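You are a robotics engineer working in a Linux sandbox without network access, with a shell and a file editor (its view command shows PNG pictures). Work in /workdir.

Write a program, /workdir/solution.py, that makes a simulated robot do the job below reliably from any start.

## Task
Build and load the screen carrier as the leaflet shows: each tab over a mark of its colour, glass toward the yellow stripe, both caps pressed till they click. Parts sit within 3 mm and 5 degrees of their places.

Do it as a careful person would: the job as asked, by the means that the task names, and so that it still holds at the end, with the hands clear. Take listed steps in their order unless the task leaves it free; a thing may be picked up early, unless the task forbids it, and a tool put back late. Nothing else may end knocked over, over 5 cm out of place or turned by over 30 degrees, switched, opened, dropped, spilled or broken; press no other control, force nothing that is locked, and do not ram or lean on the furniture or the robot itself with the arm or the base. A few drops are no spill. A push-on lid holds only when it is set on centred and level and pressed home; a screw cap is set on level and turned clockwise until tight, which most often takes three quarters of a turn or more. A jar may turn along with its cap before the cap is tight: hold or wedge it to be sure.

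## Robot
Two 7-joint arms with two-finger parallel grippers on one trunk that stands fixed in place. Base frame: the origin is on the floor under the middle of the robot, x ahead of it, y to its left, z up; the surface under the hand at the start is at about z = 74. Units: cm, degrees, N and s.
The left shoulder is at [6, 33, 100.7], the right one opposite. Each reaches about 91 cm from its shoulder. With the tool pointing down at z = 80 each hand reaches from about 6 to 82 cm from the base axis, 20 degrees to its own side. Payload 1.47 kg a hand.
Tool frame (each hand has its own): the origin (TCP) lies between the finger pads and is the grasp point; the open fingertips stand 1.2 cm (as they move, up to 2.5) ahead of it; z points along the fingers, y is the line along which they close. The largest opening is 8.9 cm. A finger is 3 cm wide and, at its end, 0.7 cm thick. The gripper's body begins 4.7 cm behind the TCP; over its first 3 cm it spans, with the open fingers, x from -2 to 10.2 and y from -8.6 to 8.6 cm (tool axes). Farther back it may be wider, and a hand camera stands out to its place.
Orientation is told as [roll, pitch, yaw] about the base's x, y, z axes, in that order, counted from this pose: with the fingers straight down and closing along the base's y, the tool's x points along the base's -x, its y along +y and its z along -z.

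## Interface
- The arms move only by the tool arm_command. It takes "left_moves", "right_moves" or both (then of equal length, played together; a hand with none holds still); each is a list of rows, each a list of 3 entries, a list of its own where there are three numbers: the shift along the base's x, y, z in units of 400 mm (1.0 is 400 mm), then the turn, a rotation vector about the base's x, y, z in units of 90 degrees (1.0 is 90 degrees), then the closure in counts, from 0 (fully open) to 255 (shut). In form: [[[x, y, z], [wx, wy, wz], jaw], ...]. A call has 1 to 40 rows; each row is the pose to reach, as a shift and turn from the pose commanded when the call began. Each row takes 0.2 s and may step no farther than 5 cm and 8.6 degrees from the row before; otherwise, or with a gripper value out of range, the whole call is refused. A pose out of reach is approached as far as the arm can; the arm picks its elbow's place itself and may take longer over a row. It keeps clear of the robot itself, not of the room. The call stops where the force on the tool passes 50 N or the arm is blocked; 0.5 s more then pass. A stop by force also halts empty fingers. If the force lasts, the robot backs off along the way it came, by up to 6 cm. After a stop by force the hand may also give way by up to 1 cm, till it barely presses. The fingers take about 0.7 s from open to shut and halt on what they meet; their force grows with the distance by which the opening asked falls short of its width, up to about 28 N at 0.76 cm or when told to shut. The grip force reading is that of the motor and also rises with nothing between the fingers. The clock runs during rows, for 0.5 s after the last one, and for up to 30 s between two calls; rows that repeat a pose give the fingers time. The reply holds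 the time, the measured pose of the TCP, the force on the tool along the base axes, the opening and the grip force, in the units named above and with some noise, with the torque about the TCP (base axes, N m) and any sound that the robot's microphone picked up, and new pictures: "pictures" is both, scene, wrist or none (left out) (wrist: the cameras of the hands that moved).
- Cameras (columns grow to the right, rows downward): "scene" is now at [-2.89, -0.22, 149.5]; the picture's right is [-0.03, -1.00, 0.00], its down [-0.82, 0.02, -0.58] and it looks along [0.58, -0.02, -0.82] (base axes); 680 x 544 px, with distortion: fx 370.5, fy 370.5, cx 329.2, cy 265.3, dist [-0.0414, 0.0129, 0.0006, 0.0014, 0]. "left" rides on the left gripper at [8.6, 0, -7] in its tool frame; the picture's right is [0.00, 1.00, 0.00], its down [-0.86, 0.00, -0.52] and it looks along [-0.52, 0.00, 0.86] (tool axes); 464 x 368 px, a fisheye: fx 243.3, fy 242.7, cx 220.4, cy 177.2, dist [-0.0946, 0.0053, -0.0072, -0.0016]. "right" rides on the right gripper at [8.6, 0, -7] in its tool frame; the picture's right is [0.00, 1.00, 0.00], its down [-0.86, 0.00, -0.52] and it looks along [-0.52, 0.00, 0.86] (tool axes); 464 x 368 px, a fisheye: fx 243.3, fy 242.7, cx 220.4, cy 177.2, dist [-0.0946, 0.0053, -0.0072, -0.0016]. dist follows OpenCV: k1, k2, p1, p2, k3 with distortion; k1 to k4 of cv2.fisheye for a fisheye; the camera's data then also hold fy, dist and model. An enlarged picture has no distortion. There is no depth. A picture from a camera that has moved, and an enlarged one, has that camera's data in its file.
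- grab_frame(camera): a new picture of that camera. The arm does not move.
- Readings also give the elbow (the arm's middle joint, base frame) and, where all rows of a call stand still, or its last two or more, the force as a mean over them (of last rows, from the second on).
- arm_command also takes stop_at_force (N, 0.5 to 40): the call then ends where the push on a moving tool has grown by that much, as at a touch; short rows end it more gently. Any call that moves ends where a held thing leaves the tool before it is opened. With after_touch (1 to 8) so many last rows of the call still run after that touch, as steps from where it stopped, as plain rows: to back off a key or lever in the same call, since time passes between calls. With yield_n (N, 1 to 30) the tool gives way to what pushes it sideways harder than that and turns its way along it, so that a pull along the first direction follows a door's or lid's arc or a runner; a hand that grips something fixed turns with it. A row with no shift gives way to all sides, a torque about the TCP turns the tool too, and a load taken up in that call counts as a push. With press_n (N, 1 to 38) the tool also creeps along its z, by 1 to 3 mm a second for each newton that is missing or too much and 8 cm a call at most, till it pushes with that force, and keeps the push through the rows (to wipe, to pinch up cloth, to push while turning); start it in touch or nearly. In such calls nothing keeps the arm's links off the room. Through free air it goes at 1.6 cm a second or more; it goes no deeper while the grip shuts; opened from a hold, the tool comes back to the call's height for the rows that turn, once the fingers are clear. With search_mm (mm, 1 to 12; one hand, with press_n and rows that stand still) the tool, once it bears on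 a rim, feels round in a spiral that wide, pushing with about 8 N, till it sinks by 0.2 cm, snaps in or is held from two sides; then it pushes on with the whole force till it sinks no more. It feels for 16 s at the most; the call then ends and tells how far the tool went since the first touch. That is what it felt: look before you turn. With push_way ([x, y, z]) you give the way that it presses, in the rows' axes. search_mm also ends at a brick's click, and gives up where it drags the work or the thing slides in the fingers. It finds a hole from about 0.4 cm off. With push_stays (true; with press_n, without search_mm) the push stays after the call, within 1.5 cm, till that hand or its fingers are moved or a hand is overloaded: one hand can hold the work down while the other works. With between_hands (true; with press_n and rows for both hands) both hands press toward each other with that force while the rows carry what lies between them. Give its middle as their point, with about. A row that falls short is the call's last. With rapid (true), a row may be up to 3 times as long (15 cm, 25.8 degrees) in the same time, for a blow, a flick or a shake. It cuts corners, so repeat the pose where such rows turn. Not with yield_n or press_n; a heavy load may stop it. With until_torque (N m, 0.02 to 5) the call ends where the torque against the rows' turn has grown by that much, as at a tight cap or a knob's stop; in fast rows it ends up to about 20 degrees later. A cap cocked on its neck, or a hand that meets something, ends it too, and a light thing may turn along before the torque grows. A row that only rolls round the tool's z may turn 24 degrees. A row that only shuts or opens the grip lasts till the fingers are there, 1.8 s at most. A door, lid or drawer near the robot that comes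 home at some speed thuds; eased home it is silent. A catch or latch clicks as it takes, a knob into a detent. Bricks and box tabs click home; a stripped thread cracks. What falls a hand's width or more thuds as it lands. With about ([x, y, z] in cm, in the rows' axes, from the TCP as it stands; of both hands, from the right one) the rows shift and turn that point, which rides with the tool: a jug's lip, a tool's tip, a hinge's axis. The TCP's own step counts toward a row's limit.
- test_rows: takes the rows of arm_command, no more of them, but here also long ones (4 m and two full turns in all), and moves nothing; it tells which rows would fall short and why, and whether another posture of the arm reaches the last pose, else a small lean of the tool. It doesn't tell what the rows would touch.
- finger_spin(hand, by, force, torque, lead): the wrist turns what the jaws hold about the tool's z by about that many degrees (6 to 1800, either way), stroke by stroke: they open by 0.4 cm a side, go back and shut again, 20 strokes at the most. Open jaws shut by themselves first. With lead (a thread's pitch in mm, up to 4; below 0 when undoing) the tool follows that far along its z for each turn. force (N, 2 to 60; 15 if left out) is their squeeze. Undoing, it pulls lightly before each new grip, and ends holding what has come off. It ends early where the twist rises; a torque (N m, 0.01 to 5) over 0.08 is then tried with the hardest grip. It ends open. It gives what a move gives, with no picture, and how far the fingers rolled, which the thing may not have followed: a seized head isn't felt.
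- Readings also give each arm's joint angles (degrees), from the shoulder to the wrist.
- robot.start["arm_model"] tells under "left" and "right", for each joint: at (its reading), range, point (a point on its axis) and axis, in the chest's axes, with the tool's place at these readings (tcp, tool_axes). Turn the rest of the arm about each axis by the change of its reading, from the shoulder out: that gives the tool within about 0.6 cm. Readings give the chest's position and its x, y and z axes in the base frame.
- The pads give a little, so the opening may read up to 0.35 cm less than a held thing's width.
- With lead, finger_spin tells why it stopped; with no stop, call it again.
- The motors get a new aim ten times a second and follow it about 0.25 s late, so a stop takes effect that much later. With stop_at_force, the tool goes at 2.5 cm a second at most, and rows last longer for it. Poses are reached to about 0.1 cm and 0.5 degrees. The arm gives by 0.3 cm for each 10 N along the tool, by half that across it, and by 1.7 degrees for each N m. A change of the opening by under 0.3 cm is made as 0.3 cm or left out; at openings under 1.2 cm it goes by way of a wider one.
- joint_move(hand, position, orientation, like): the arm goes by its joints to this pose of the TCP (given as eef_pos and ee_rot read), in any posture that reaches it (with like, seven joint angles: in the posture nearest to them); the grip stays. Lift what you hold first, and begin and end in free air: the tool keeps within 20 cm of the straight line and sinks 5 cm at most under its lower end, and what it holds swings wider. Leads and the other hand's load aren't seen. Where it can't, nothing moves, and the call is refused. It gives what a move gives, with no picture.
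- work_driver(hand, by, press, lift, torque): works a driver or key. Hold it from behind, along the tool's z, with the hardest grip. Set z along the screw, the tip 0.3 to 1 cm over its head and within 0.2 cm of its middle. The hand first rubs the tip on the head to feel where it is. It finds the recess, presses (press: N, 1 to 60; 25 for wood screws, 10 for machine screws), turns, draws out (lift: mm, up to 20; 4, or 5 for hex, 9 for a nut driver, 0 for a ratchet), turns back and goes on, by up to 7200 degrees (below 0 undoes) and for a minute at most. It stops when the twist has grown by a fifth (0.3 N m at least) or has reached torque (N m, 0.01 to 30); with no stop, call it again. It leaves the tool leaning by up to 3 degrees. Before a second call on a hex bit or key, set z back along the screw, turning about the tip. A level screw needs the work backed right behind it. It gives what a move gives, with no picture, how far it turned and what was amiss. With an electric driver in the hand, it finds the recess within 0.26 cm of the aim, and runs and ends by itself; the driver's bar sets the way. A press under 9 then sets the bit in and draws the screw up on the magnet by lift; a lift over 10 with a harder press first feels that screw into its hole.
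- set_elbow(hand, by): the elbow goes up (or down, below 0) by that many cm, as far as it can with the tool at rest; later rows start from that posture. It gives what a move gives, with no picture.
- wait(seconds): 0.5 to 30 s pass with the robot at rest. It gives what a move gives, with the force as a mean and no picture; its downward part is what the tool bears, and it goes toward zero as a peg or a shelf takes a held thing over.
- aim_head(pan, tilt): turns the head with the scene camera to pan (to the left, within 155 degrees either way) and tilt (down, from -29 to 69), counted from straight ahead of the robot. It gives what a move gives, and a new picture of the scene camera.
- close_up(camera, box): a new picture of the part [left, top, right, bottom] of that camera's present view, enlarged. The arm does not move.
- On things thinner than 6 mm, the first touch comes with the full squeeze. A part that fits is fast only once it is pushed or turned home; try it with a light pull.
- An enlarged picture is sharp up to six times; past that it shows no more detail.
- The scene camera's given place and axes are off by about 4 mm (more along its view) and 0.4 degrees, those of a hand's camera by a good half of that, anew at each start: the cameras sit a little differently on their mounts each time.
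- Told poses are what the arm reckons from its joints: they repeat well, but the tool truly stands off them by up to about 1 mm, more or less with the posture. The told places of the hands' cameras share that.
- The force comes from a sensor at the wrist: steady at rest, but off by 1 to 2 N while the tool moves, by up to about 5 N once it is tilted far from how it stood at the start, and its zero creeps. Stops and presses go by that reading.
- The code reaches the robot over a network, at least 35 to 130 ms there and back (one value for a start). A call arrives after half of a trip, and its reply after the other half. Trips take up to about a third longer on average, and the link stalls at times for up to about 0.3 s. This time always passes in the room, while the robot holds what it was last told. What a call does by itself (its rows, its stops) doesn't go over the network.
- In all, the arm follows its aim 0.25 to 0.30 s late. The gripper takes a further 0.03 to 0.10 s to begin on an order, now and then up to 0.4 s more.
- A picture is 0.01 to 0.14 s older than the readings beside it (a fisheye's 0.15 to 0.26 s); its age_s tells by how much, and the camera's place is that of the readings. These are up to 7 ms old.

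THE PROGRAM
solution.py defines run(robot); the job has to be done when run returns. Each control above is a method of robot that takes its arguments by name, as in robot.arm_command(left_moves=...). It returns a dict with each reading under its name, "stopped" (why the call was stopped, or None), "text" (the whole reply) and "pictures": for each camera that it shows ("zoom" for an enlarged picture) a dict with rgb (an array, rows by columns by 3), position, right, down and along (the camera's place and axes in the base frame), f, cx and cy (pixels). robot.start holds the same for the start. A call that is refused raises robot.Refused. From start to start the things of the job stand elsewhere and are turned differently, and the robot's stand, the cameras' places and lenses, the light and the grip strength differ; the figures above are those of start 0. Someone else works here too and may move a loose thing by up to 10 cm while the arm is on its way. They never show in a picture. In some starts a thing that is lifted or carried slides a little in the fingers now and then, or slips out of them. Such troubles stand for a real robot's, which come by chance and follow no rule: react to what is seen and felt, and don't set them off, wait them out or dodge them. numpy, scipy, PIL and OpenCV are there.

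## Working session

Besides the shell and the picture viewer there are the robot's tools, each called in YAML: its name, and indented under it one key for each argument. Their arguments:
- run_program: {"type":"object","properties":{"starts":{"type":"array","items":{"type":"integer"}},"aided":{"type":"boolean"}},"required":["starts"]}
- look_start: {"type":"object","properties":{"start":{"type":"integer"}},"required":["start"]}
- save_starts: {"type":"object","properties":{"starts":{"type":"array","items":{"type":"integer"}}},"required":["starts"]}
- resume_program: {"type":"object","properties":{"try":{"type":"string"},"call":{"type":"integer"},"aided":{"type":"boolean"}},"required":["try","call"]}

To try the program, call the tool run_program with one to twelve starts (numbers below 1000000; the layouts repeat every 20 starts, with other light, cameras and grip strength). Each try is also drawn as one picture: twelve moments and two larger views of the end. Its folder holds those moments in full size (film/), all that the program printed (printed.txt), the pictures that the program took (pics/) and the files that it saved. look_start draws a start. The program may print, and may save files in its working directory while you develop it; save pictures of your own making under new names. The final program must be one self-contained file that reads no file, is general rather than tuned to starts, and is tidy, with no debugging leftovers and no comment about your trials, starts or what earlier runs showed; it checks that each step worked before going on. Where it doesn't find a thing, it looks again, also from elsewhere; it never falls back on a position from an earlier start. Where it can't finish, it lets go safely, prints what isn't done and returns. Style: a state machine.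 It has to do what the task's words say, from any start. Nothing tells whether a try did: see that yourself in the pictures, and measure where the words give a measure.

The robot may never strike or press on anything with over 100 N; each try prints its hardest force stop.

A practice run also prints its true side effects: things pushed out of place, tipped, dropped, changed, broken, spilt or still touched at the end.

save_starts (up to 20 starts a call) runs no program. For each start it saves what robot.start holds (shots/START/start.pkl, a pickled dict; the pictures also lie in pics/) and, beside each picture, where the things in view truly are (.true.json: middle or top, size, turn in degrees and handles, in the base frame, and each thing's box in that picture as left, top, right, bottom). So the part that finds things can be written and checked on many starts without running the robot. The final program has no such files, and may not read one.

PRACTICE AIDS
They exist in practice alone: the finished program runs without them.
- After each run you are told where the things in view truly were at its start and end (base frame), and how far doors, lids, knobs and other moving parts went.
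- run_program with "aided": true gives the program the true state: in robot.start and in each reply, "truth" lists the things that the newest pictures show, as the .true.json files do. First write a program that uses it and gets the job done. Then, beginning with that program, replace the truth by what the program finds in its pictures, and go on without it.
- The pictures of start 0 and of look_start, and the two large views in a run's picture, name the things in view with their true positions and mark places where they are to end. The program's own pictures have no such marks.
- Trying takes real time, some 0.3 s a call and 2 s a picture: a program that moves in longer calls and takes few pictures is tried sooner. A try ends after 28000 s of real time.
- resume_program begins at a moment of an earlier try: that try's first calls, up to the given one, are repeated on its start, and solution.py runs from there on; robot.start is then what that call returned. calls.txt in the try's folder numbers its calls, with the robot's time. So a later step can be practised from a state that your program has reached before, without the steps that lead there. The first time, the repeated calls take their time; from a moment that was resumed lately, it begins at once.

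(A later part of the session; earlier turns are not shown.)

```bash
cd /workdir && cat src/c_parts.py src/d_arm.py
```

```text
# ---------------------------------------------------------------- the things

SLOTS = np.linspace(-7.2, 7.2, 7)
SLOT_COLOURS = ["green"] * 3 + ["purple"] * 2 + ["red"] * 2
TAB_PLACES = {"green": 5.6, "purple": 3.0, "red": -5.0}
TAB_HEIGHTS = {"green": 1.3, "purple": 1.5, "red": 1.7}
HOLDER_SLOTS = np.linspace(-8.7, 8.7, 7)
PIN_SPACING = 9.4
GROOVE = 8.6
LEAFLET_LEAN = frame(pitch=35.0)
BASE_SIZE = np.array([22.8, 21.0, 1.6])


def box(x, y, low, high, length, width):
    return np.array([x - length / 2, y - width / 2, low]), np.array([x + length / 2, y + width / 2, high])


def grips(offsets, tilts):
    return list(itertools.product(offsets, (0, 180), tilts))


@dataclass(eq=False)
class Kind:
    """The looks of a kind of part and the ways to handle it."""
    name: str
    size: tuple             # length, width and height of its body
    rest: float             # height of its top over the table, where it waits
    patches: list           # for searching by colour
    edges: np.ndarray       # for fitting
    extras: list = field(default_factory=list)      # boxes of what stands out from the body
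    depth: float = 0.0      # how far the fingers reach down past its top
    openings: tuple = ()    # of the fingers, to take it and to let it go
    entry: float = 0.0      # how far it slides into its seat
    grips: list = field(default_factory=list)       # offset along it, yaw and tilt of the hand
    turns: tuple = (0,)     # about its upright axis, that leave it the same
    least: float = 0.6      # score from which a search takes it for found

    @property
    def is_screen(self):
        return self in SCREENS.values()

    @property
    def tab(self):
        """Where along a screen its tab stands."""
        return TAB_PLACES[self.name.split()[0]]

    @property
    def headings(self):
        """Those that a search has to try."""
        return [0] if self is CAP else range(0, 360 // len(self.turns), 2)

    @property
    def boxes(self):
        length, width, height = self.size
        return [box(0, 0, -height, 0, length, width), *self.extras]


def base_kind():
    length, width, height = BASE_SIZE
    marks = [(colour, u, TAB_PLACES[colour]) for u, colour in zip(SLOTS, SLOT_COLOURS)]
    patches = [patch(colour, 1.0, u + np.array([-0.4, 0.4]), v + np.array([-1.1, 1.1]), height)
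               for colour, u, v in marks]
    patches.append(patch("yellow", 2.0, -10.77, np.linspace(-7, 7, 6), height))
    edges = [outline(rectangle(u, v, height, 1.6, 3.2), colour, wall=False) for colour, u, v in marks]
    edges.append(edge((-10.28, -7.2, height), (-10.28, 7.2, height), "yellow", wall=False))
    edges.append(outline(rectangle(0, 0, height, length, width), "dark", spacing=0.7))
    return Kind("base", (length, width, 0.0), 0.0, patches, np.vstack(edges),
                [box(0, 0, 0, height, length, width)])


def panel_kind():
    mouths = [(-10.1, -8.7), *((u - 0.455, u + 0.455) for u in SLOTS), (8.7, 10.1)]
    edges = [edge((-10.6, -0.55, 0), (10.6, -0.55, 0), "blue"),
             edge((10.6, -0.5, 0), (10.6, 0.25, 0), "blue", spacing=0.15),
             edge((-10.6, 0.25, 0), (-10.6, -0.5, 0), "blue", spacing=0.15)]
    for low, high in mouths:
        edges += [edge((low, -0.08, 0), (low, 0.28, 0), "blue", wall=False),
                  edge((high, 0.28, 0), (high, -0.08, 0), "blue", wall=False)]
    for (_, low), (high, _) in zip(mouths, mouths[1:]):
        edges.append(edge((high, 0.55, -0.45), (low, 0.55, -0.45), "blue"))
    ribs = np.linspace(-8.4, 8.4, 8)
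    patches = [patch("blue", 2.0, np.linspace(-10.3, 10.3, 12), -0.3, (0.0, -2.0, -4.5)),
               patch("blue", 1.0, ribs, 0.3, 0.0),
               patch("blue", -1.0, (-11.3, 11.3), -0.2, 0.0),
               patch("blue", -1.0, ribs, (-1.1, 1.1), 0.0)]
    return Kind("side panel", (21.2, 1.1, 6.6), 7.1, patches, np.vstack(edges), depth=3.2,
                openings=(2.3, 2.1), entry=1.1, grips=grips((0.0, -2.5, 2.5), (0, 10, 20, 30)))


def rail_kind():
    edges = [outline(rectangle(0, 0, 0, 20.0, 0.81), "orange"),
             edge((10, -0.3, 0), (10, 0.3, 0), "orange", spacing=0.1),
             edge((-10, 0.3, 0), (-10, -0.3, 0), "orange", spacing=0.1)]
    along = np.linspace(-9.6, 9.6, 10)
    patches = [patch("orange", 2.0, along, 0.0, (0.0, -1.0, -2.0)),
               patch("orange", -1.0, (-10.6, 10.6), 0.0, 0.0),
               patch("orange", -1.0, along, (-0.9, 0.9), 0.0)]
    return Kind("cross rail", (20.0, 0.8, 3.5), 4.0, patches, np.vstack(edges),
                [box(0, 0, 0, 2.1, 0.9, 0.9)], depth=2.2, openings=(2.2, 1.7), entry=1.4,
                grips=grips((1.0, 3.5, 5.5), (0, 10, 20, 30)), turns=(0, 180), least=0.55)


def screen_kind(colour):
    place, top = TAB_PLACES[colour], TAB_HEIGHTS[colour]
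    corners = np.array([(place - 1.1, 0.19, 0.1), (place - 1.1, 0.19, top),
                        (place + 1.1, 0.19, top), (place + 1.1, 0.19, 0.1)])
    edges = []
    for start, end, outward in zip(corners, corners[1:], [(-1, 0, 0), (0, 0, 1), (1, 0, 0)]):
        edges.append(edge(start, end, colour, wall=False, spacing=0.2))
        edges[-1][:, 6:9] = outward
    patches = [patch(colour, 2.0, place + np.array([-0.7, 0.0, 0.7]), 0.2, (0.3, top - 0.4)),
               patch(colour, -1.0, place + np.array([-1.6, 1.6]), 0.2, (0.3, top - 0.4))]
    return Kind(f"{colour} screen", (16.4, 0.3, 7.4), 8.0, patches, np.vstack(edges),
                [box(place, 0.19, 0, top, 2.2, 0.1)], depth=1.7, openings=(1.5, 0.95), entry=5.5,
                grips=grips((0.0, -0.3, 0.3, -2.0, 2.0), (0, 10, 20)))


def bar_kind():
    edges = [outline(rectangle(0, 0, 0, 22.0, 2.4), "any"),
             edge((11, -1, 0), (11, 1, 0), "any", spacing=0.2),
             edge((-11, 1, 0), (-11, -1, 0), "any", spacing=0.2)]
    edges += [outline(circle(x, 0, 0, 0.515)[::-1], "any", wall=False) for x in (-PIN_SPACING, PIN_SPACING)]
    along = np.linspace(-10.5, 10.5, 8)
    patches = [patch("grey", 3.0, along, (-0.7, 0.7), 0.0),
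               patch("table", 1.0, along, (-2.4, 2.4), -0.5),
               patch("grey", -1.0, along, (-2.0, 2.0), -0.5),
               patch("grey", -0.7, (-11.8, 11.8), (-0.5, 0.5), -0.5)]
    return Kind("keeper bar", (22.0, 2.4, 1.0), 1.0, patches, np.vstack(edges), depth=0.88,
                openings=(4.0, 3.1), entry=2.1, grips=grips((-3.0,), (0, 10, 20, 30)), turns=(0, 180), least=0.75)


def cap_kind():
    def ring(tint, weight, radius, z):
        return tint, weight / 8, np.array(circle(0, 0, z, radius, 8))

    patches = [ring("white", 2.0, 0.6, 0.0), ring("white", -1.0, 1.6, 0.0), ring("table", 1.0, 2.4, -0.8)]
    return Kind("cap", (2.2, 2.2, 1.7), 1.7, patches, outline(circle(0, 0, -0.12, 1.085, 16), "light", wall=False),
                depth=1.55, openings=(4.0, 3.2), entry=1.1, grips=grips((0.0,), (0, 15, 30, 40)), turns=range(0, 360, 15), least=0.88)


def holder_kind():
    """The screens' holder, with x along the screens. Its patches are those of a full one."""
    along = np.linspace(-7.5, 7.5, 5)
    patches = [patch("dark", 3.0, along, HOLDER_SLOTS, 7.8),
               patch("table", -1.0, (-8.6, 8.6), np.linspace(-10.3, 10.3, 5), 2.2),
               patch("table", -1.0, along, (-10.3, 10.3), 2.2),
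               patch("dark", -1.0, (-9.4, 9.4), HOLDER_SLOTS, 7.8),
               patch("dark", -1.0, along, (-10.2, 10.2), 7.8),
               patch("table", 1.0, (-10.0, 10.0), np.linspace(-10, 10, 5), 0.0),
               patch("table", 1.0, along, (-11.8, 11.8), 0.0)]
    for colour, place in TAB_PLACES.items():
        tabs = [side * place + x for side in (-1, 1) for x in (-0.8, 0.8)]
        patches += [patch(colour, 5.0, tabs, HOLDER_SLOTS, 8.8),
                    patch(colour, -5.0, tabs, HOLDER_SLOTS + 1.45, 8.8)]
    return Kind("screen holder", (18.0, 21.5, 0.0), 0.0, patches,
                outline(rectangle(0, 0, 2.2, 18.0, 21.5), "any", spacing=0.7), [box(0, 0, 0, 2.2, 18.0, 21.5)])


def leaflet_kind():
    """The leaflet's board, told by the two large drawings at its foot. It leans back."""
    paper = (-18.0, -14.2, -5.8, -2.0, 2.0, 5.0, 15.5, 18.0)
    patches = [patch("dark", 2.0, 0.0, (-12.5, -11.0, -9.0, -7.5, 9.0, 10.5), (2.2, 4.0, 6.0)),
               patch("dark", -2.0, 0.0, paper, (2.2, 4.0, 6.0)),
               patch("table", -2.0, 0.0, paper, (0.6, 4.0, 6.0)),
               patch("table", 1.0, 0.0, paper, -1.5)]
    patches = [(tint, weight, carry(LEAFLET_LEAN, points).round(2)) for tint, weight, points in patches]
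    return Kind("leaflet", (0.0, 42.0, 0.0), 0.0, patches, np.zeros((0, 13)), [box(5.0, 0, 0, 33.0, 10.0, 42.0)])


BASE, HOLDER, LEAFLET = base_kind(), holder_kind(), leaflet_kind()
PANEL, RAIL, BAR, CAP = panel_kind(), rail_kind(), bar_kind(), cap_kind()
SCREENS = {colour: screen_kind(colour) for colour in TAB_PLACES}


@dataclass(eq=False)
class Part:
    """A part and its pose: in the robot's frame while it is loose, else in that of what bears it."""
    kind: Kind
    pose: np.ndarray


def boxes_of(parts, pose=np.eye(4)):
    return [(pose @ part.pose, *each) for part in parts for each in part.kind.boxes]


def edges_of(parts):
    return np.vstack([moved_edges(part.kind.edges, part.pose) for part in parts])


def patches_of(parts):
    return [(tint, weight, carry(part.pose, points).round(2))
            for part in parts for tint, weight, points in part.kind.patches]


def screens_in_holder(picture, holder):
    """Reads each slot's colour and which way its screen faces from the tabs."""
    screens = []
    for slot, turn, kind in itertools.product(HOLDER_SLOTS, (0, 180), SCREENS.values()):
        pose = frame(0.0, slot, kind.rest, turn)
        tint, _, points = kind.patches[0]
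        share = lookup(picture.tint(tint), picture.project(carry(holder @ pose, points))[None]).mean()
        screens.append((share, Part(kind, pose)))
    best = [max(screens[k:k + 6], key=lambda pair: pair[0]) for k in range(0, len(screens), 6)]
    return [part for share, part in best if share > 0.25]


def leaflet_steps():
    """The parts in the leaflet's order, each with its pose in the finished carrier."""
    return ([Part(PANEL, frame(0, 8.35, 7.13, 180)), Part(PANEL, frame(0, -8.35, 7.13))]
            + [Part(RAIL, frame(u, 0, 9.3, 90)) for u in (PIN_SPACING, -PIN_SPACING)]
            + [Part(SCREENS[colour], frame(u, 0, 9.0, 90))
               for u, colour in zip(SLOTS[::-1], SLOT_COLOURS[::-1])]
            + [Part(BAR, frame(0, 0, 10.3))]
            + [Part(CAP, frame(u, 0, 12.0)) for u in (PIN_SPACING, -PIN_SPACING)])


# ---------------------------------------------------------------- arms

SHOULDERS = {"left": np.array([6.0, 33.0, 100.7]), "right": np.array([6.0, -33.0, 100.7])}
UPPER_ARM, FOREARM, FOREARM_BEND = 29.77, 35.11, np.radians(12.75)
WRIST_BACK, WRIST_ASIDE = 24.7, 7.6
STRETCH = 64.2
IMPOSSIBLE = 100.0
FULL_OPENING, SHUT = 8.89, 255
FINGERTIP = 2.5
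CLEAR_HEIGHT = TABLE + 12.6


def posture(hand, tools):
    """With the elbow up: shoulder-to-wrist distance, wrist bend, and wrist roll (0 to 360)."""
    def dot(a, b):
        return np.sum(a * b, axis=-1, keepdims=True)

    reach, along, across = tools[..., :3, 3] - SHOULDERS[hand], tools[..., :3, 2], tools[..., :3, 0]
    forearm = unit(reach * (1, 1, 0))
    for _ in range(4):
        aside = unit(forearm - along * dot(forearm, along))
        span = reach - WRIST_BACK * along - WRIST_ASIDE * aside
        stretch = np.sqrt(dot(span, span))
        cosine = (stretch ** 2 + FOREARM ** 2 - UPPER_ARM ** 2) / (2 * stretch * FOREARM)
        slope = np.arcsin(span[..., 2:] / stretch) - np.arccos(np.clip(cosine, -1, 1)) - FOREARM_BEND
        forearm = np.cos(slope) * unit(span * (1, 1, 0)) + np.sin(slope) * (0, 0, 1)
    bend = np.degrees(np.arccos(np.clip(dot(forearm, along), -1, 1)))
    roll = np.degrees(np.arctan2(dot(np.cross(aside, across), along), -dot(aside, across))) % 360.0
    return stretch[..., 0], bend[..., 0], roll[..., 0]


def strain(hand, tools):
    """How awkward tool poses are for the arm; IMPOSSIBLE or more if it can't take them."""
    stretch, bend, roll = posture(hand, tools)
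    room = np.minimum(roll, 360.0 - roll)
    beyond = np.maximum(0.0, np.max([stretch - STRETCH, (18.0 - bend) / 5, (12.0 - room) / 5], axis=0))
    return (np.maximum(0.0, stretch - 63.0) + np.maximum(0.0, 30.0 - bend) / 6
            + (np.maximum(0.0, 45.0 - room) / 18) ** 2 + IMPOSSIBLE * (beyond + (beyond > 0)))


def within_reach(hand, tool, limit=STRETCH):
    """The pose, drawn level toward the shoulder until the arm reaches it."""
    for _ in range(8):
        excess = posture(hand, tool)[0] - limit
        if excess <= 0:
            break
        tool = shifted(tool, unit((SHOULDERS[hand] - tool[:3, 3]) * (1, 1, 0)) * (excess + 0.02))
    return tool


def gripper_boxes(opening):
    """What the gripper hides from its own camera, as boxes in the tool's frame."""
    half, tip = opening / 2, np.interp(opening, (2.4, 6.8, FULL_OPENING), (FINGERTIP, 1.9, 1.2))
    boxes = [box(0.0, 0.0, -8.0, -4.6, 8.8, 13.0)]
    for side in (-1, 1):
        boxes += [box(0.0, side * (half + 0.8), tip - 4.3, tip + 0.25, 3.5, 1.75),
                  box(0.0, side * (0.8 * half + 1.5), -5.0, tip - 3.6, 4.0, 0.4 * half + 2.8),
                  box(0.0, side * 5.0, -5.0, -3.3, 4.0, 7.2)]
    return boxes


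class Arm:
    """One arm with its gripper and camera. It keeps track of the pose that was last commanded."""

    def __init__(self, link, hand):
        self.link, self.hand = link, hand
        self.jaw = 0
        self.aim = self.pose
        self.camera_correction = np.eye(4)

    def look(self):
        data = self.link.call("grab_frame", camera=self.hand)["pictures"][self.hand]
        return Picture(data, self.camera_correction).behind([(self.pose, *each) for each in gripper_boxes(self.opening)])

    def reading(self, name):
        return self.link.readings[f"{self.hand}_{name}"]

    @property
    def pose(self):
        roll, pitch, yaw = self.reading("ee_rot")
        return frame(*self.reading("eef_pos"), yaw, pitch, roll) @ DOWN

    @property
    def opening(self):
        return self.reading("opening")

    @property
    def force(self):
        return np.array(self.reading("wrist_force"))

    @property
    def twisted(self):
        """Whether the shoulder has turned so far that it will soon be at its end."""
        return max(np.abs(self.reading("joint angles"))[[0, 2]]) > 140.0

    def unwound(self, tool, roll):
        """The pose's six numbers, with the yaw counted the way that the wrist can turn."""
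        numbers = unframe(tool @ DOWN)
        guide = bearing(tool[:3, 3] - SHOULDERS[self.hand]) + roll
        numbers[3] = guide + wrap(numbers[3] - guide)
        return numbers

    def steps(self, waypoints, pace):
        last_joint = self.reading("joint angles")[6]
        here = self.unwound(self.aim, 180 + (last_joint if self.hand == "left" else -last_joint))
        poses = []
        for tool in waypoints:
            there = unframe(tool @ DOWN)
            there[3] = here[3] + wrap(there[3] - here[3])
            if abs(there[3] - here[3]) > 3.0:
                there = self.unwound(tool, posture(self.hand, tool)[2])
            change = there - here
            count = int(max(1, np.ceil(np.linalg.norm(change[:3]) / pace),
                            np.ceil(np.abs(change[3:]).sum() / 8.0)))
            poses += [frame(*(here + change * k / count)) @ DOWN for k in range(1, count + 1)]
            here = there
        return poses

    def play(self, poses, **options):
        """Sends the poses as rows. Returns why the arm stopped, or None."""
        while poses:
            rows = []
            for tool in poses[:40]:
                turn = Rotation.from_matrix(tool[:3, :3] @ self.aim[:3, :3].T).as_rotvec(degrees=True)
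                if np.linalg.norm(turn) > 170.0:
                    break
                shift = tool[:3, 3] - self.aim[:3, 3]
                rows.append([(shift / 40.0).tolist(), (turn / 90.0).tolist(), self.jaw])
            way, poses = [self.aim, *poses[:len(rows)]], poses[len(rows):]
            reply = self.link.call("arm_command", **{f"{self.hand}_moves": rows}, **options)
            self.aim, stopped = way[-1], reply["stopped"]
            if not stopped and "out of reach" in reply["text"] and not self.is_at(self.aim):
                stopped = "out of reach"
            if stopped and "row's line" in stopped:
                start, end = min(zip(way, way[1:]), key=lambda row: self.error(row[1])[0])
                line = unit((end - start)[:3, 3])
                self.aim = shifted(end, line * ((self.pose - end)[:3, 3] @ line))
            elif stopped or "press_n" in options:
                self.aim = self.pose
            if stopped and "left the tool" in stopped and self.jaw == SHUT:
                raise Dropped
            if stopped:
                return stopped
        return None

    def set_jaw(self, opening):
        self.jaw = int(round(SHUT * (1 - min(opening, FULL_OPENING) / FULL_OPENING)))

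    def grip(self, opening, by=(0.0, 0.0, 0.0)):
        """Sets the opening (0 squeezes), with a small shift of the tool if asked."""
        self.set_jaw(opening)
        self.play([shifted(self.aim, by)] * 2)

    def move(self, *waypoints, pace=3.0, rest=1, **options):
        poses = self.steps(waypoints, pace)
        return self.play(poses + poses[-1:] * rest, **options)

    def feel(self, *waypoints, force, pace=0.5):
        """Moves slowly through the poses. Tells whether it met that force on the way."""
        return self.move(*waypoints, pace=pace, rest=0, stop_at_force=force) is not None

    def error(self, tool):
        """Distance and angle from the measured pose to this one."""
        turn = Rotation.from_matrix(tool[:3, :3] @ self.pose[:3, :3].T).magnitude()
        return np.linalg.norm(tool[:3, 3] - self.pose[:3, 3]), np.degrees(turn)

    def is_at(self, tool):
        apart, angle = self.error(tool)
        return apart < 0.5 and angle < 2.0

    def settle(self, tool):
        """Trims the pose in free air. Moves go by steps of 0.1 cm and 0.5 degrees, so less is left."""
        shift = (tool - self.pose)[:3, 3]
        turn = Rotation.from_matrix(tool[:3, :3] @ self.pose[:3, :3].T).as_rotvec(degrees=True)
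        shift, turn = shift * (np.abs(shift) > 0.07), turn * (np.abs(turn) > 0.35)
        if shift.any() or turn.any():
            trimmed = shifted(self.aim, shift)
            trimmed[:3, :3] = Rotation.from_rotvec(turn, degrees=True).as_matrix() @ trimmed[:3, :3]
            self.move(trimmed, rest=0)
        self.aim = tool

    def travel(self, tool, hang=FINGERTIP, opening=None):
        """Goes up, over everything on the table and down to the pose.

        hang is how far the fingers or their load reach below the tool point.
        """
        if opening is not None:
            self.set_jaw(opening)
        for attempt in range(3):
            height = CLEAR_HEIGHT + hang + 3.0 * attempt
            apart, angle = self.error(tool)
            if distance(tool, self.pose) < 1.5 and angle < 5.0:
                way = [tool]
            else:
                way = [raised(end, max(0.0, height - end[2, 3])) for end in (self.aim, tool)] + [tool]
                way = [within_reach(self.hand, way[0]), within_reach(self.hand, way[1]), tool]
            poses = self.steps(way, 3.0)
            poses = [within_reach(self.hand, pose, STRETCH + 0.3) if pose[2, 3] > height - 0.01 else pose
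                     for pose in poses]
            stopped = self.play(poses + poses[-1:] * 2)
            if self.is_at(tool) and (attempt or not self.twisted):
                return
            self.aim = self.pose
            if self.twisted or attempt and stopped == "out of reach":
                self.unwind(within_reach(self.hand, raised(tool, max(0.0, height + 5 - tool[2, 3]))))
        raise Trouble(f"the {self.hand} arm does not get to where it is needed")

    def unwind(self, tool):
        """Takes a fresh posture at this pose, going by the joints."""
        self.move(within_reach(self.hand, raised(self.aim, max(0.0, tool[2, 3] - self.aim[2, 3]))))
        x, y, z, yaw, pitch, roll = unframe(tool @ DOWN).tolist()
        side = 1.0 if self.hand == "left" else -1.0
        _, bend, wrist = posture(self.hand, tool)
        like = [-side * bearing(tool[:3, 3] - SHOULDERS[self.hand]), 20.0, 0.0, 100.0, 0.0, bend,
                side * (wrist - 180.0)]
        try:
            self.link.call("joint_move", hand=self.hand, position=[x, y, z],
                           orientation=[roll, pitch, yaw], like=[float(v) for v in like])
        except self.link.robot.Refused:
            pass
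        self.aim = self.pose

    def park(self, hang=FINGERTIP):
        side = np.sign(SHOULDERS[self.hand][1])
        place = frame(36.0, 57.0 * side, 102.0, 180.0 + 40.0 * side) @ DOWN
        if distance(self.pose, place) > 1.0:
            self.travel(place, hang)


class Link:
    """The connection to the robot, with its newest readings and the sounds that it has heard."""

    def __init__(self, robot):
        self.robot = robot
        self.readings = dict(robot.start)
        self.sounds = []

    def call(self, control, **arguments):
        reply = getattr(self.robot, control)(**arguments)
        self.readings.update(reply)
        self.sounds += re.findall(r"\w+", " ".join(re.findall(r"heard:(.*)", reply["text"])))
        return reply
```

```bash
cd /workdir && cat src/e_plan.py
```

```text
# ---------------------------------------------------------------- choosing grips

HOVER = 0.8
LONGEST_DRAG = 4.2
HOOK_OPENING = 6.8


def grip_pose(offset, depth, yaw, tilt):
    """The tool's pose in a part's frame, with the fingers' lowest corner that deep."""
    tips = frame(offset, 0.0, 1.5 * np.sin(np.radians(tilt)) - depth, yaw, tilt)
    return tips @ frame(z=FINGERTIP) @ DOWN


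def hand_points(opening):
    """Points on the fingers, the gripper's body and its camera, in the tool's frame."""
    half = opening / 2
    rings = [((-1.5, 1.5), (half, half + 0.7), 2.5), ((-1.5, 1.5), (half + 1.4,), 1.6),
             ((-1.5, 1.5), (half + 2.6,), -1.8), ((-2.0, 2.0), (7.5,), -4.0),
             ((-3.5, 4.0), (0.0, 6.0), -7.0), ((-4.5,), (0.0, 5.0), -13.0), ((8.0, 11.5), (0.0, 3.0), -5.0)]
    return np.array([(x, side * y, z) for xs, ys, z in rings for x in xs for y in ys for side in (-1, 1)])


def crowding(tools, opening, obstacles):
    """For each tool pose, how far the hand would get into the margin round the obstacles."""
    points = np.einsum("...ij,nj->...ni", tools[..., :3, :3], hand_points(opening)) + tools[..., None, :3, 3]
    worst = np.zeros(tools.shape[:-2])
    for pose, low, high in obstacles:
        local = carry(inverse(pose), points)
        worst = np.maximum(worst, 0.8 + np.minimum(local - low, high - local).min(-1).max(-1))
    return worst


def tab_clash(tools, screens):
    """For each tool pose, how far the fingers would get into the margin beside a screen's tab."""
    worst = np.zeros(tools.shape[:-2])
    for screen, depth in itertools.product(screens, (0.8, -0.7)):
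        x, y, _ = np.moveaxis(carry(inverse(screen.pose), tools[..., :3, 3] + depth * tools[..., :3, 2]), -1, 0)
        worst = np.maximum(worst, (3.1 - np.abs(x - screen.kind.tab)) * (np.abs(y) < 3.6))
    return worst


@dataclass
class Plan:
    cost: float
    hand: str
    grip: np.ndarray        # the tool in the frame of the part where it waits
    seat_grip: np.ndarray   # the tool in the frame of the part's seat
    depth: float


def plan_transfer(kind, source, target, obstacles=(), screens=()):
    """The easiest way to take a part from one pose to the other without changing the grip."""
    holds = np.array([grip_pose(offset, kind.depth, yaw, tilt) for offset, yaw, tilt in kind.grips])
    holds = np.array([frame(yaw=turn) for turn in kind.turns])[:, None] @ holds
    awkward = np.array([0.035 * tilt + 0.2 * abs(offset) + 0.3 * (offset * np.cos(np.radians(yaw)) > 0)
                        for offset, yaw, tilt in kind.grips])
    taking, setting = source @ holds, target @ holds
    crowded = 4 * crowding(taking, kind.openings[0], obstacles) ** 2
    screens = [*screens, Part(kind, source)] if kind.is_screen else []
    plans = []
    for hand in SHOULDERS:
        take = crowded + 10 * tab_clash(taking, screens) ** 2 + np.maximum(strain(hand, taking), strain(hand, raised(taking, 2.0)))
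        put = 10 * tab_clash(setting, screens) ** 2 + np.maximum(
            strain(hand, setting), strain(hand, raised(setting, kind.entry + HOVER)))
        if kind is BAR:
            put[1:] = np.inf    # the fingers must come down on the side that has no tall tabs
        across = SHOULDERS[hand][1] * (source - target)[1, 3] < 0
        costs = take.min(axis=0) + put.min(axis=0) + awkward + 0.4 * across
        best = costs.argmin()
        plans.append(Plan(costs[best], hand, holds[take[:, best].argmin(), best],
                          holds[put[:, best].argmin(), best], kind.depth))
    return min(plans, key=lambda plan: plan.cost)


def plan_kind(sources, targets, obstacles=(), screens=()):
    """Shares parts of one kind out among their seats. Returns (part, seat, plan) for each."""
    plans = [[plan_transfer(source.kind, source.pose, target.pose, obstacles, screens) for source in sources]
             for target in targets]
    pairs = zip(*linear_sum_assignment([[plan.cost for plan in row] for row in plans]))
    return [(sources[j], targets[i], plans[i][j]) for i, j in pairs]


def cost_of_job(base, loose, steps):
    total = 0.0
    for kind in {part.kind for part in loose}:
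        seats = [Part(kind, base @ step.pose) for step in steps if step.kind is kind]
        total += sum(plan.cost for *_, plan in plan_kind([part for part in loose if part.kind is kind], seats))
    return total


def plan_slide(picture, base, loose, steps):
    """The shift of the base toward the robot that makes the job easiest; it may be none."""
    def cost(shift):
        return cost_of_job(shifted(base, shift + (0.7, 0.0, 0.0)), loose, steps)

    options = [(cost(np.zeros(3)), np.zeros(3))]
    for lean in (-20, -10, 0, 10, 20):
        way = -direction(heading(far_edge(base)) + lean)
        for length in range(room_to_slide(picture, base, way), 2, -2):
            effort = 3.0 + 0.25 * length + abs(lean) / 30
            if effort < min(total for total, _ in options):
                options.append((effort + cost(length * way), length * way))
    return min(options, key=lambda option: option[0])[1]


def plan_hook(base, slide, obstacles):
    """The hand and its poses for drawing the base along by its far edge.

    The hand leans less as it comes nearer, and rolls about the line on which it touches.
    """
    edge, way = far_edge(base), unit(slide)
    along = -np.linalg.norm((edge - base)[:3, 3]) * (way @ edge[:3, 1]) / abs(way @ edge[:3, 0])
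    touch = edge @ frame(0.7, np.clip(along, -5.0, 5.0), BASE_SIZE[2])
    lengths = np.linspace(0.0, np.linalg.norm(slide) + 1.0, int(np.linalg.norm(slide) / 1.5) + 2)
    tilts = np.array([np.linspace(first, last, len(lengths))
                      for first in range(10, 46, 5) for last in range(5, first + 1, 5)])
    hooks = np.array([[shifted(touch, way * length) @ frame(yaw=180.0, pitch=tilt) @ DOWN @ frame(1.5, 0.0, -0.6)
                       for length, tilt in zip(lengths, row)] for row in tilts])
    awkward = 4 * crowding(hooks, HOOK_OPENING, obstacles) ** 2 + 0.03 * tilts
    costs = {hand: (strain(hand, hooks) + awkward).sum(axis=1) + 0.05 * np.ptp(tilts, axis=1) for hand in SHOULDERS}
    hand = min(costs, key=lambda hand: costs[hand].min())
    return hand, hooks[costs[hand].argmin()]


def plan_drag(holder, screens):
    """The shift of the holder that brings its farthest screen within reach; it may be none."""
    def excess(lift):
        return max(min(posture(hand, raised(screen.pose @ grip_pose(0.0, screen.kind.depth, 0, 0), lift))[0]
                       for hand in SHOULDERS) for screen in screens) - STRETCH

    length = min(LONGEST_DRAG, excess(9.2) + 1.0) * (excess(2.0) > -0.8)
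    return -np.sign(holder[0, 1]) * holder[:3, 1] * length


def plan_drag_grip(screens):
    """The nearest screen, and a deep grip on its middle."""
    screen = min(screens, key=lambda screen: screen.pose[0, 3])
    holds = [grip_pose(0.0, 3.5, yaw, 0) for yaw in (0, 180)]
    plans = [Plan(strain(hand, screen.pose @ hold), hand, hold, hold, 3.5) for hand in SHOULDERS for hold in holds]
    return screen, min(plans, key=lambda plan: plan.cost)


def far_edge(base):
    """The middle of the base's far edge, as a pose whose x points away from the robot."""
    turn = 90 * round(-heading(base) / 90)
    return base @ frame(yaw=turn) @ frame(BASE_SIZE[turn // 90 % 2] / 2)


def room_to_slide(picture, base, way):
    """How far the base can slide this way before it meets something or the table's edge."""
    length, width, _ = BASE_SIZE
    rim = carry(base, outline(rectangle(0, 0, 0, length + 0.6, width + 0.6), "any", spacing=1.0)[:, :3])
    for step in range(1, 25):
        points = rim + step * way
        outside = np.any(np.abs(carry(inverse(base), points)[:, :2]) > BASE_SIZE[:2] / 2 + 1.2, axis=1)
        outside &= (points - base[:3, 3]) @ way > 0
        if np.sum(lookup(picture.tint("table"), picture.project(points)[None])[0, outside] < 0.3) > 1:
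            return step - 1
    return 24


def rail_way(seat, front, back):
    """A rail's way onto two panels whose tops stand off their places by so much along it.

    Its front notch takes one panel and pushes it over, till the other notch is above the second.
    """
    height, spacing = RAIL.size[2], 2 * GROOVE

    def pose(shift, front_lift, back_lift):
        pitch = np.degrees((back_lift - front_lift) / spacing)
        return seat @ frame(shift, 0.0, (front_lift + back_lift) / 2 - height, pitch=pitch) @ frame(z=height)

    return [pose(0.85 * front, 2.0, 3.0), pose(0.85 * front, 0.75, 1.75), pose(0.8 * back, 0.75, 1.75),
            pose(0.8 * back, 0.75, 0.75), pose(0.0, 0.7, 0.7), seat]
```

```bash
cd /workdir && cat src/f_bench.py
```

```text
# ---------------------------------------------------------------- what is where

LEVEL = (0.5, 0.5, 0.0, 3.0, 0.0, 0.0)
FROM_AFAR = (1.0, 1.0, 1.0, 3.0, 0.3, 0.3)
TABLE_MIDDLE, TABLE_REACH = np.array([62.0, 0.0, TABLE]), (38.0, 68.0)
SURE = 0.5


def look_for(picture, patches, edges, guess, reach, turns, freedom=LEVEL, cell=0.2):
    """Searches round the guess by colour, then fits the edges. Returns None if they don't agree."""
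    for _, pose in search(picture, patches, guess[:3, 3], reach, heading(guess) + np.array(turns), cell):
        sight = fit(picture, edges, pose, freedom, 3 * cell)
        if sight.support > SURE:
            return sight
    return None


def see_load(picture, kind, tool, held):
    """The part's pose in the tool's frame, for it may have slid down or turned between the fingers."""
    if kind.is_screen or kind is CAP:
        return held
    pinch = inverse(held) @ frame(z=1.5)
    guesses = [tool @ held @ pinch @ frame(pitch=pitch) @ inverse(pinch) @ frame(z=-slid)
               for slid in (0.0, 0.6, 1.2) for pitch in (0.0, -4.0, 4.0) if slid or not pitch]
    sights = [fit(picture, kind.edges, guess, (0.2, 0.05, 0.4, 0.3, 3.0, 0.0), 0.3) for guess in guesses]
    best = max(sights, key=lambda sight: sight.support + 0.1 * (sight is sights[0]))
    return inverse(tool) @ best.pose if best.support > SURE else held


class Bench:
    """What is known of the things on the table, and how pictures bring it up to date."""

    def __init__(self):
        self.todo, self.built, self.loose = leaflet_steps(), [], []
        self.base = self.holder = self.leaflet = None
        self.vacant = []    # parts that a closer look did not bear out

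    def carrier(self):
        return [Part(BASE, np.eye(4)), *self.built]

    @property
    def panels_lean(self):
        """They do so in their grooves till a rail holds them."""
        return not any(part.kind is RAIL for part in self.built)

    def screens(self):
        return [part for part in self.loose if part.kind.is_screen]

    def standing_screens(self):
        """Those in the holder and those in the carrier."""
        return self.screens() + [Part(part.kind, self.base @ part.pose) for part in self.built if part.kind.is_screen]

    def missing(self, kind):
        return sum(step.kind is kind for step in self.todo) - sum(part.kind is kind for part in self.loose)

    def obstacles(self):
        standing = [Part(kind, pose) for kind, pose in ((HOLDER, self.holder), (LEAFLET, self.leaflet))
                    if pose is not None]
        return boxes_of(self.carrier(), self.base) + boxes_of(standing)

    def forget(self, part):
        self.loose.remove(part)
        self.vacant.append(part)

    def find_base(self, picture, guess, reach, turns, cell=0.4):
        frame_parts = [part for part in self.carrier() if part.kind in (BASE, PANEL, RAIL)]
        for _, pose in search(picture, patches_of(frame_parts), guess[:3, 3], reach,
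                              heading(guess) + np.array(turns), cell, least=0.2):
            return self.follow_base(picture, pose) or self.follow_base(picture, pose, FROM_AFAR)
        return False

    def follow_base(self, picture, guess, freedom=LEVEL):
        """Refines the carrier's pose from a picture that shows it close to the guess."""
        rigid = [part for part in self.carrier() if part.kind in (BASE, PANEL, RAIL)]
        rigid = rigid[:1] if self.panels_lean else rigid
        sight = fit(picture.behind(boxes_of(self.built, guess)), edges_of(rigid), guess, freedom, 0.5)
        if sight.support > SURE:
            self.base = levelled(sight.pose, TABLE)
        return sight.support > SURE

    def place_holder(self, pose):
        for screen in self.screens():
            screen.pose = pose @ inverse(self.holder) @ screen.pose
        self.holder = pose

    def stock(self):
        return [Part(screen.kind, inverse(self.holder) @ screen.pose) for screen in self.screens()]

    def find_holder(self, picture):
        rim = [each for each in HOLDER.patches if each[0] == "table"]
        patches = HOLDER.patches if self.holder is None else rim + patches_of(self.stock())
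        for _, pose in search(picture, patches, TABLE_MIDDLE, TABLE_REACH, np.arange(0, 360, 2), 0.3, 4, (8, 8), 0.1):
            if distance(pose, self.base) > 16:
                self.holder = pose
                self.loose = [part for part in self.loose if not part.kind.is_screen]
                self.loose += [Part(part.kind, pose @ part.pose) for part in screens_in_holder(picture, pose)]
                return

    def take_stock(self, picture):
        """Looks for those things whose places are not known."""
        picture = picture.behind(boxes_of(self.built, self.base))
        if self.leaflet is None:
            for _, pose in search(picture, LEAFLET.patches, (self.base[0, 3] + 28, 0.0, TABLE), (16, 30),
                                  np.arange(-30, 31, 2), 0.4, least=0.55):
                self.leaflet = pose @ frame(x=-1.5) @ LEAFLET_LEAN
        if any(self.missing(kind) for kind in SCREENS.values()):
            self.find_holder(picture)
        for kind in filter(self.missing, (PANEL, RAIL, BAR, CAP)):
            for _, pose in search(picture, kind.patches, TABLE_MIDDLE + (0, 0, kind.rest), TABLE_REACH, kind.headings,
                                  min(0.3, kind.size[0] / 11), 6, (kind.size[0], 2.5), kind.least):
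                known = [part.pose for part in self.loose + self.vacant if part.kind is kind]
                if self.missing(kind) > 0 and all(distance(pose, each) > 2.0 for each in known):
                    self.loose.append(Part(kind, pose))

    def follow_part(self, picture, part):
        """Refines a loose part's pose from close by. Tells whether it is still there."""
        kind = part.kind
        turns, leeway = ([0], 0.0) if kind is CAP else (range(-6, 7), 2.0)
        sight = look_for(picture, kind.patches, kind.edges, part.pose, 1.8, turns, (0.5, 0.5, 0, leeway, 0, 0), 0.1)
        if sight:
            part.pose = sight.pose
        return sight is not None

    def follow_screen(self, picture, screen):
        """Refines the poses of the holder and of a screen in it.

        Returns how far the screen's top leans off its slot, or None if they are not there.
        """
        stock = self.stock()
        turns = np.arange(-3, 4) if len(stock) > 3 else np.zeros(1)
        for _, pose in search(picture, patches_of(stock), self.holder[:3, 3], 1.4, heading(self.holder) + turns, 0.1):
            holder = fit(picture.behind(boxes_of(stock, pose)), edges_of([Part(HOLDER, np.eye(4)), *stock]), pose, LEVEL, 0.6)
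            if holder.support > SURE:
                self.place_holder(holder.pose)
                tab = fit(picture, screen.kind.edges, screen.pose, (0.3, 0.6, 0, 0, 0, 0), 0.7)
                if tab.support > SURE:
                    along, across, _ = (inverse(screen.pose) @ tab.pose)[:3, 3]
                    screen.pose = screen.pose @ frame(x=along)
                    return 0.85 * across * screen.pose[:3, 1]
        return None

    def see_panel(self, picture, seat):
        """The best fit of a panel that stands in its groove and may lean."""
        return max((fit(picture, PANEL.edges, self.base @ seat.pose @ frame(y=lean), (0.15, 0.3, 0, 0.3, 0, 0), 0.25)
                    for lean in (0.0, 0.3, 0.6)), key=lambda sight: sight.support * sight.matches.expected)

    def sits(self, picture, seat):
        """Whether the picture shows the part down in its seat."""
        self.follow_base(picture.behind(boxes_of([seat], self.base)), self.base)
        picture, target = picture.behind(boxes_of(self.built, self.base)), self.base @ seat.pose
        if seat.kind is PANEL:
            target = self.see_panel(picture, seat).pose
        sight = fit(picture, seat.kind.edges, target, (0.2, 0.1, 0.3, 0.3, 1.0, 0.0), 0.4)
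        _, _, height, _, pitch, _ = unframe(inverse(target) @ sight.pose)
        return sight.support > SURE and abs(height) < 0.4 and abs(pitch) < 2.5

    def way_in(self, picture, seat):
        """The poses by which a part goes from above its seat into it, as the picture shows the carrier."""
        kind, target = seat.kind, self.base @ seat.pose
        if kind is RAIL and self.panels_lean:
            front, back = ((self.see_panel(picture, panel).pose - self.base @ panel.pose)[:3, 3] @ target[:3, 0]
                           for panel in sorted(self.built[:2], key=lambda panel: -panel.pose[1, 3]))
            return rail_way(target, front, back)
        if kind in (BAR, CAP):
            hidden = picture.behind(boxes_of(self.built, self.base))
            far, near = (fit(hidden, RAIL.edges, self.base @ rail.pose, (0.1, 0.1, 0, 0.3, 0, 0), 0.3).pose[:3, 3]
                         for rail in self.built[2:4])
            place = (far + near) / 2 + (far - near) * seat.pose[0, 3] / (2 * PIN_SPACING)
            target = frame(*place[:2], target[2, 3], bearing(far - near))
        return [raised(target, kind.entry + HOVER), target]
```

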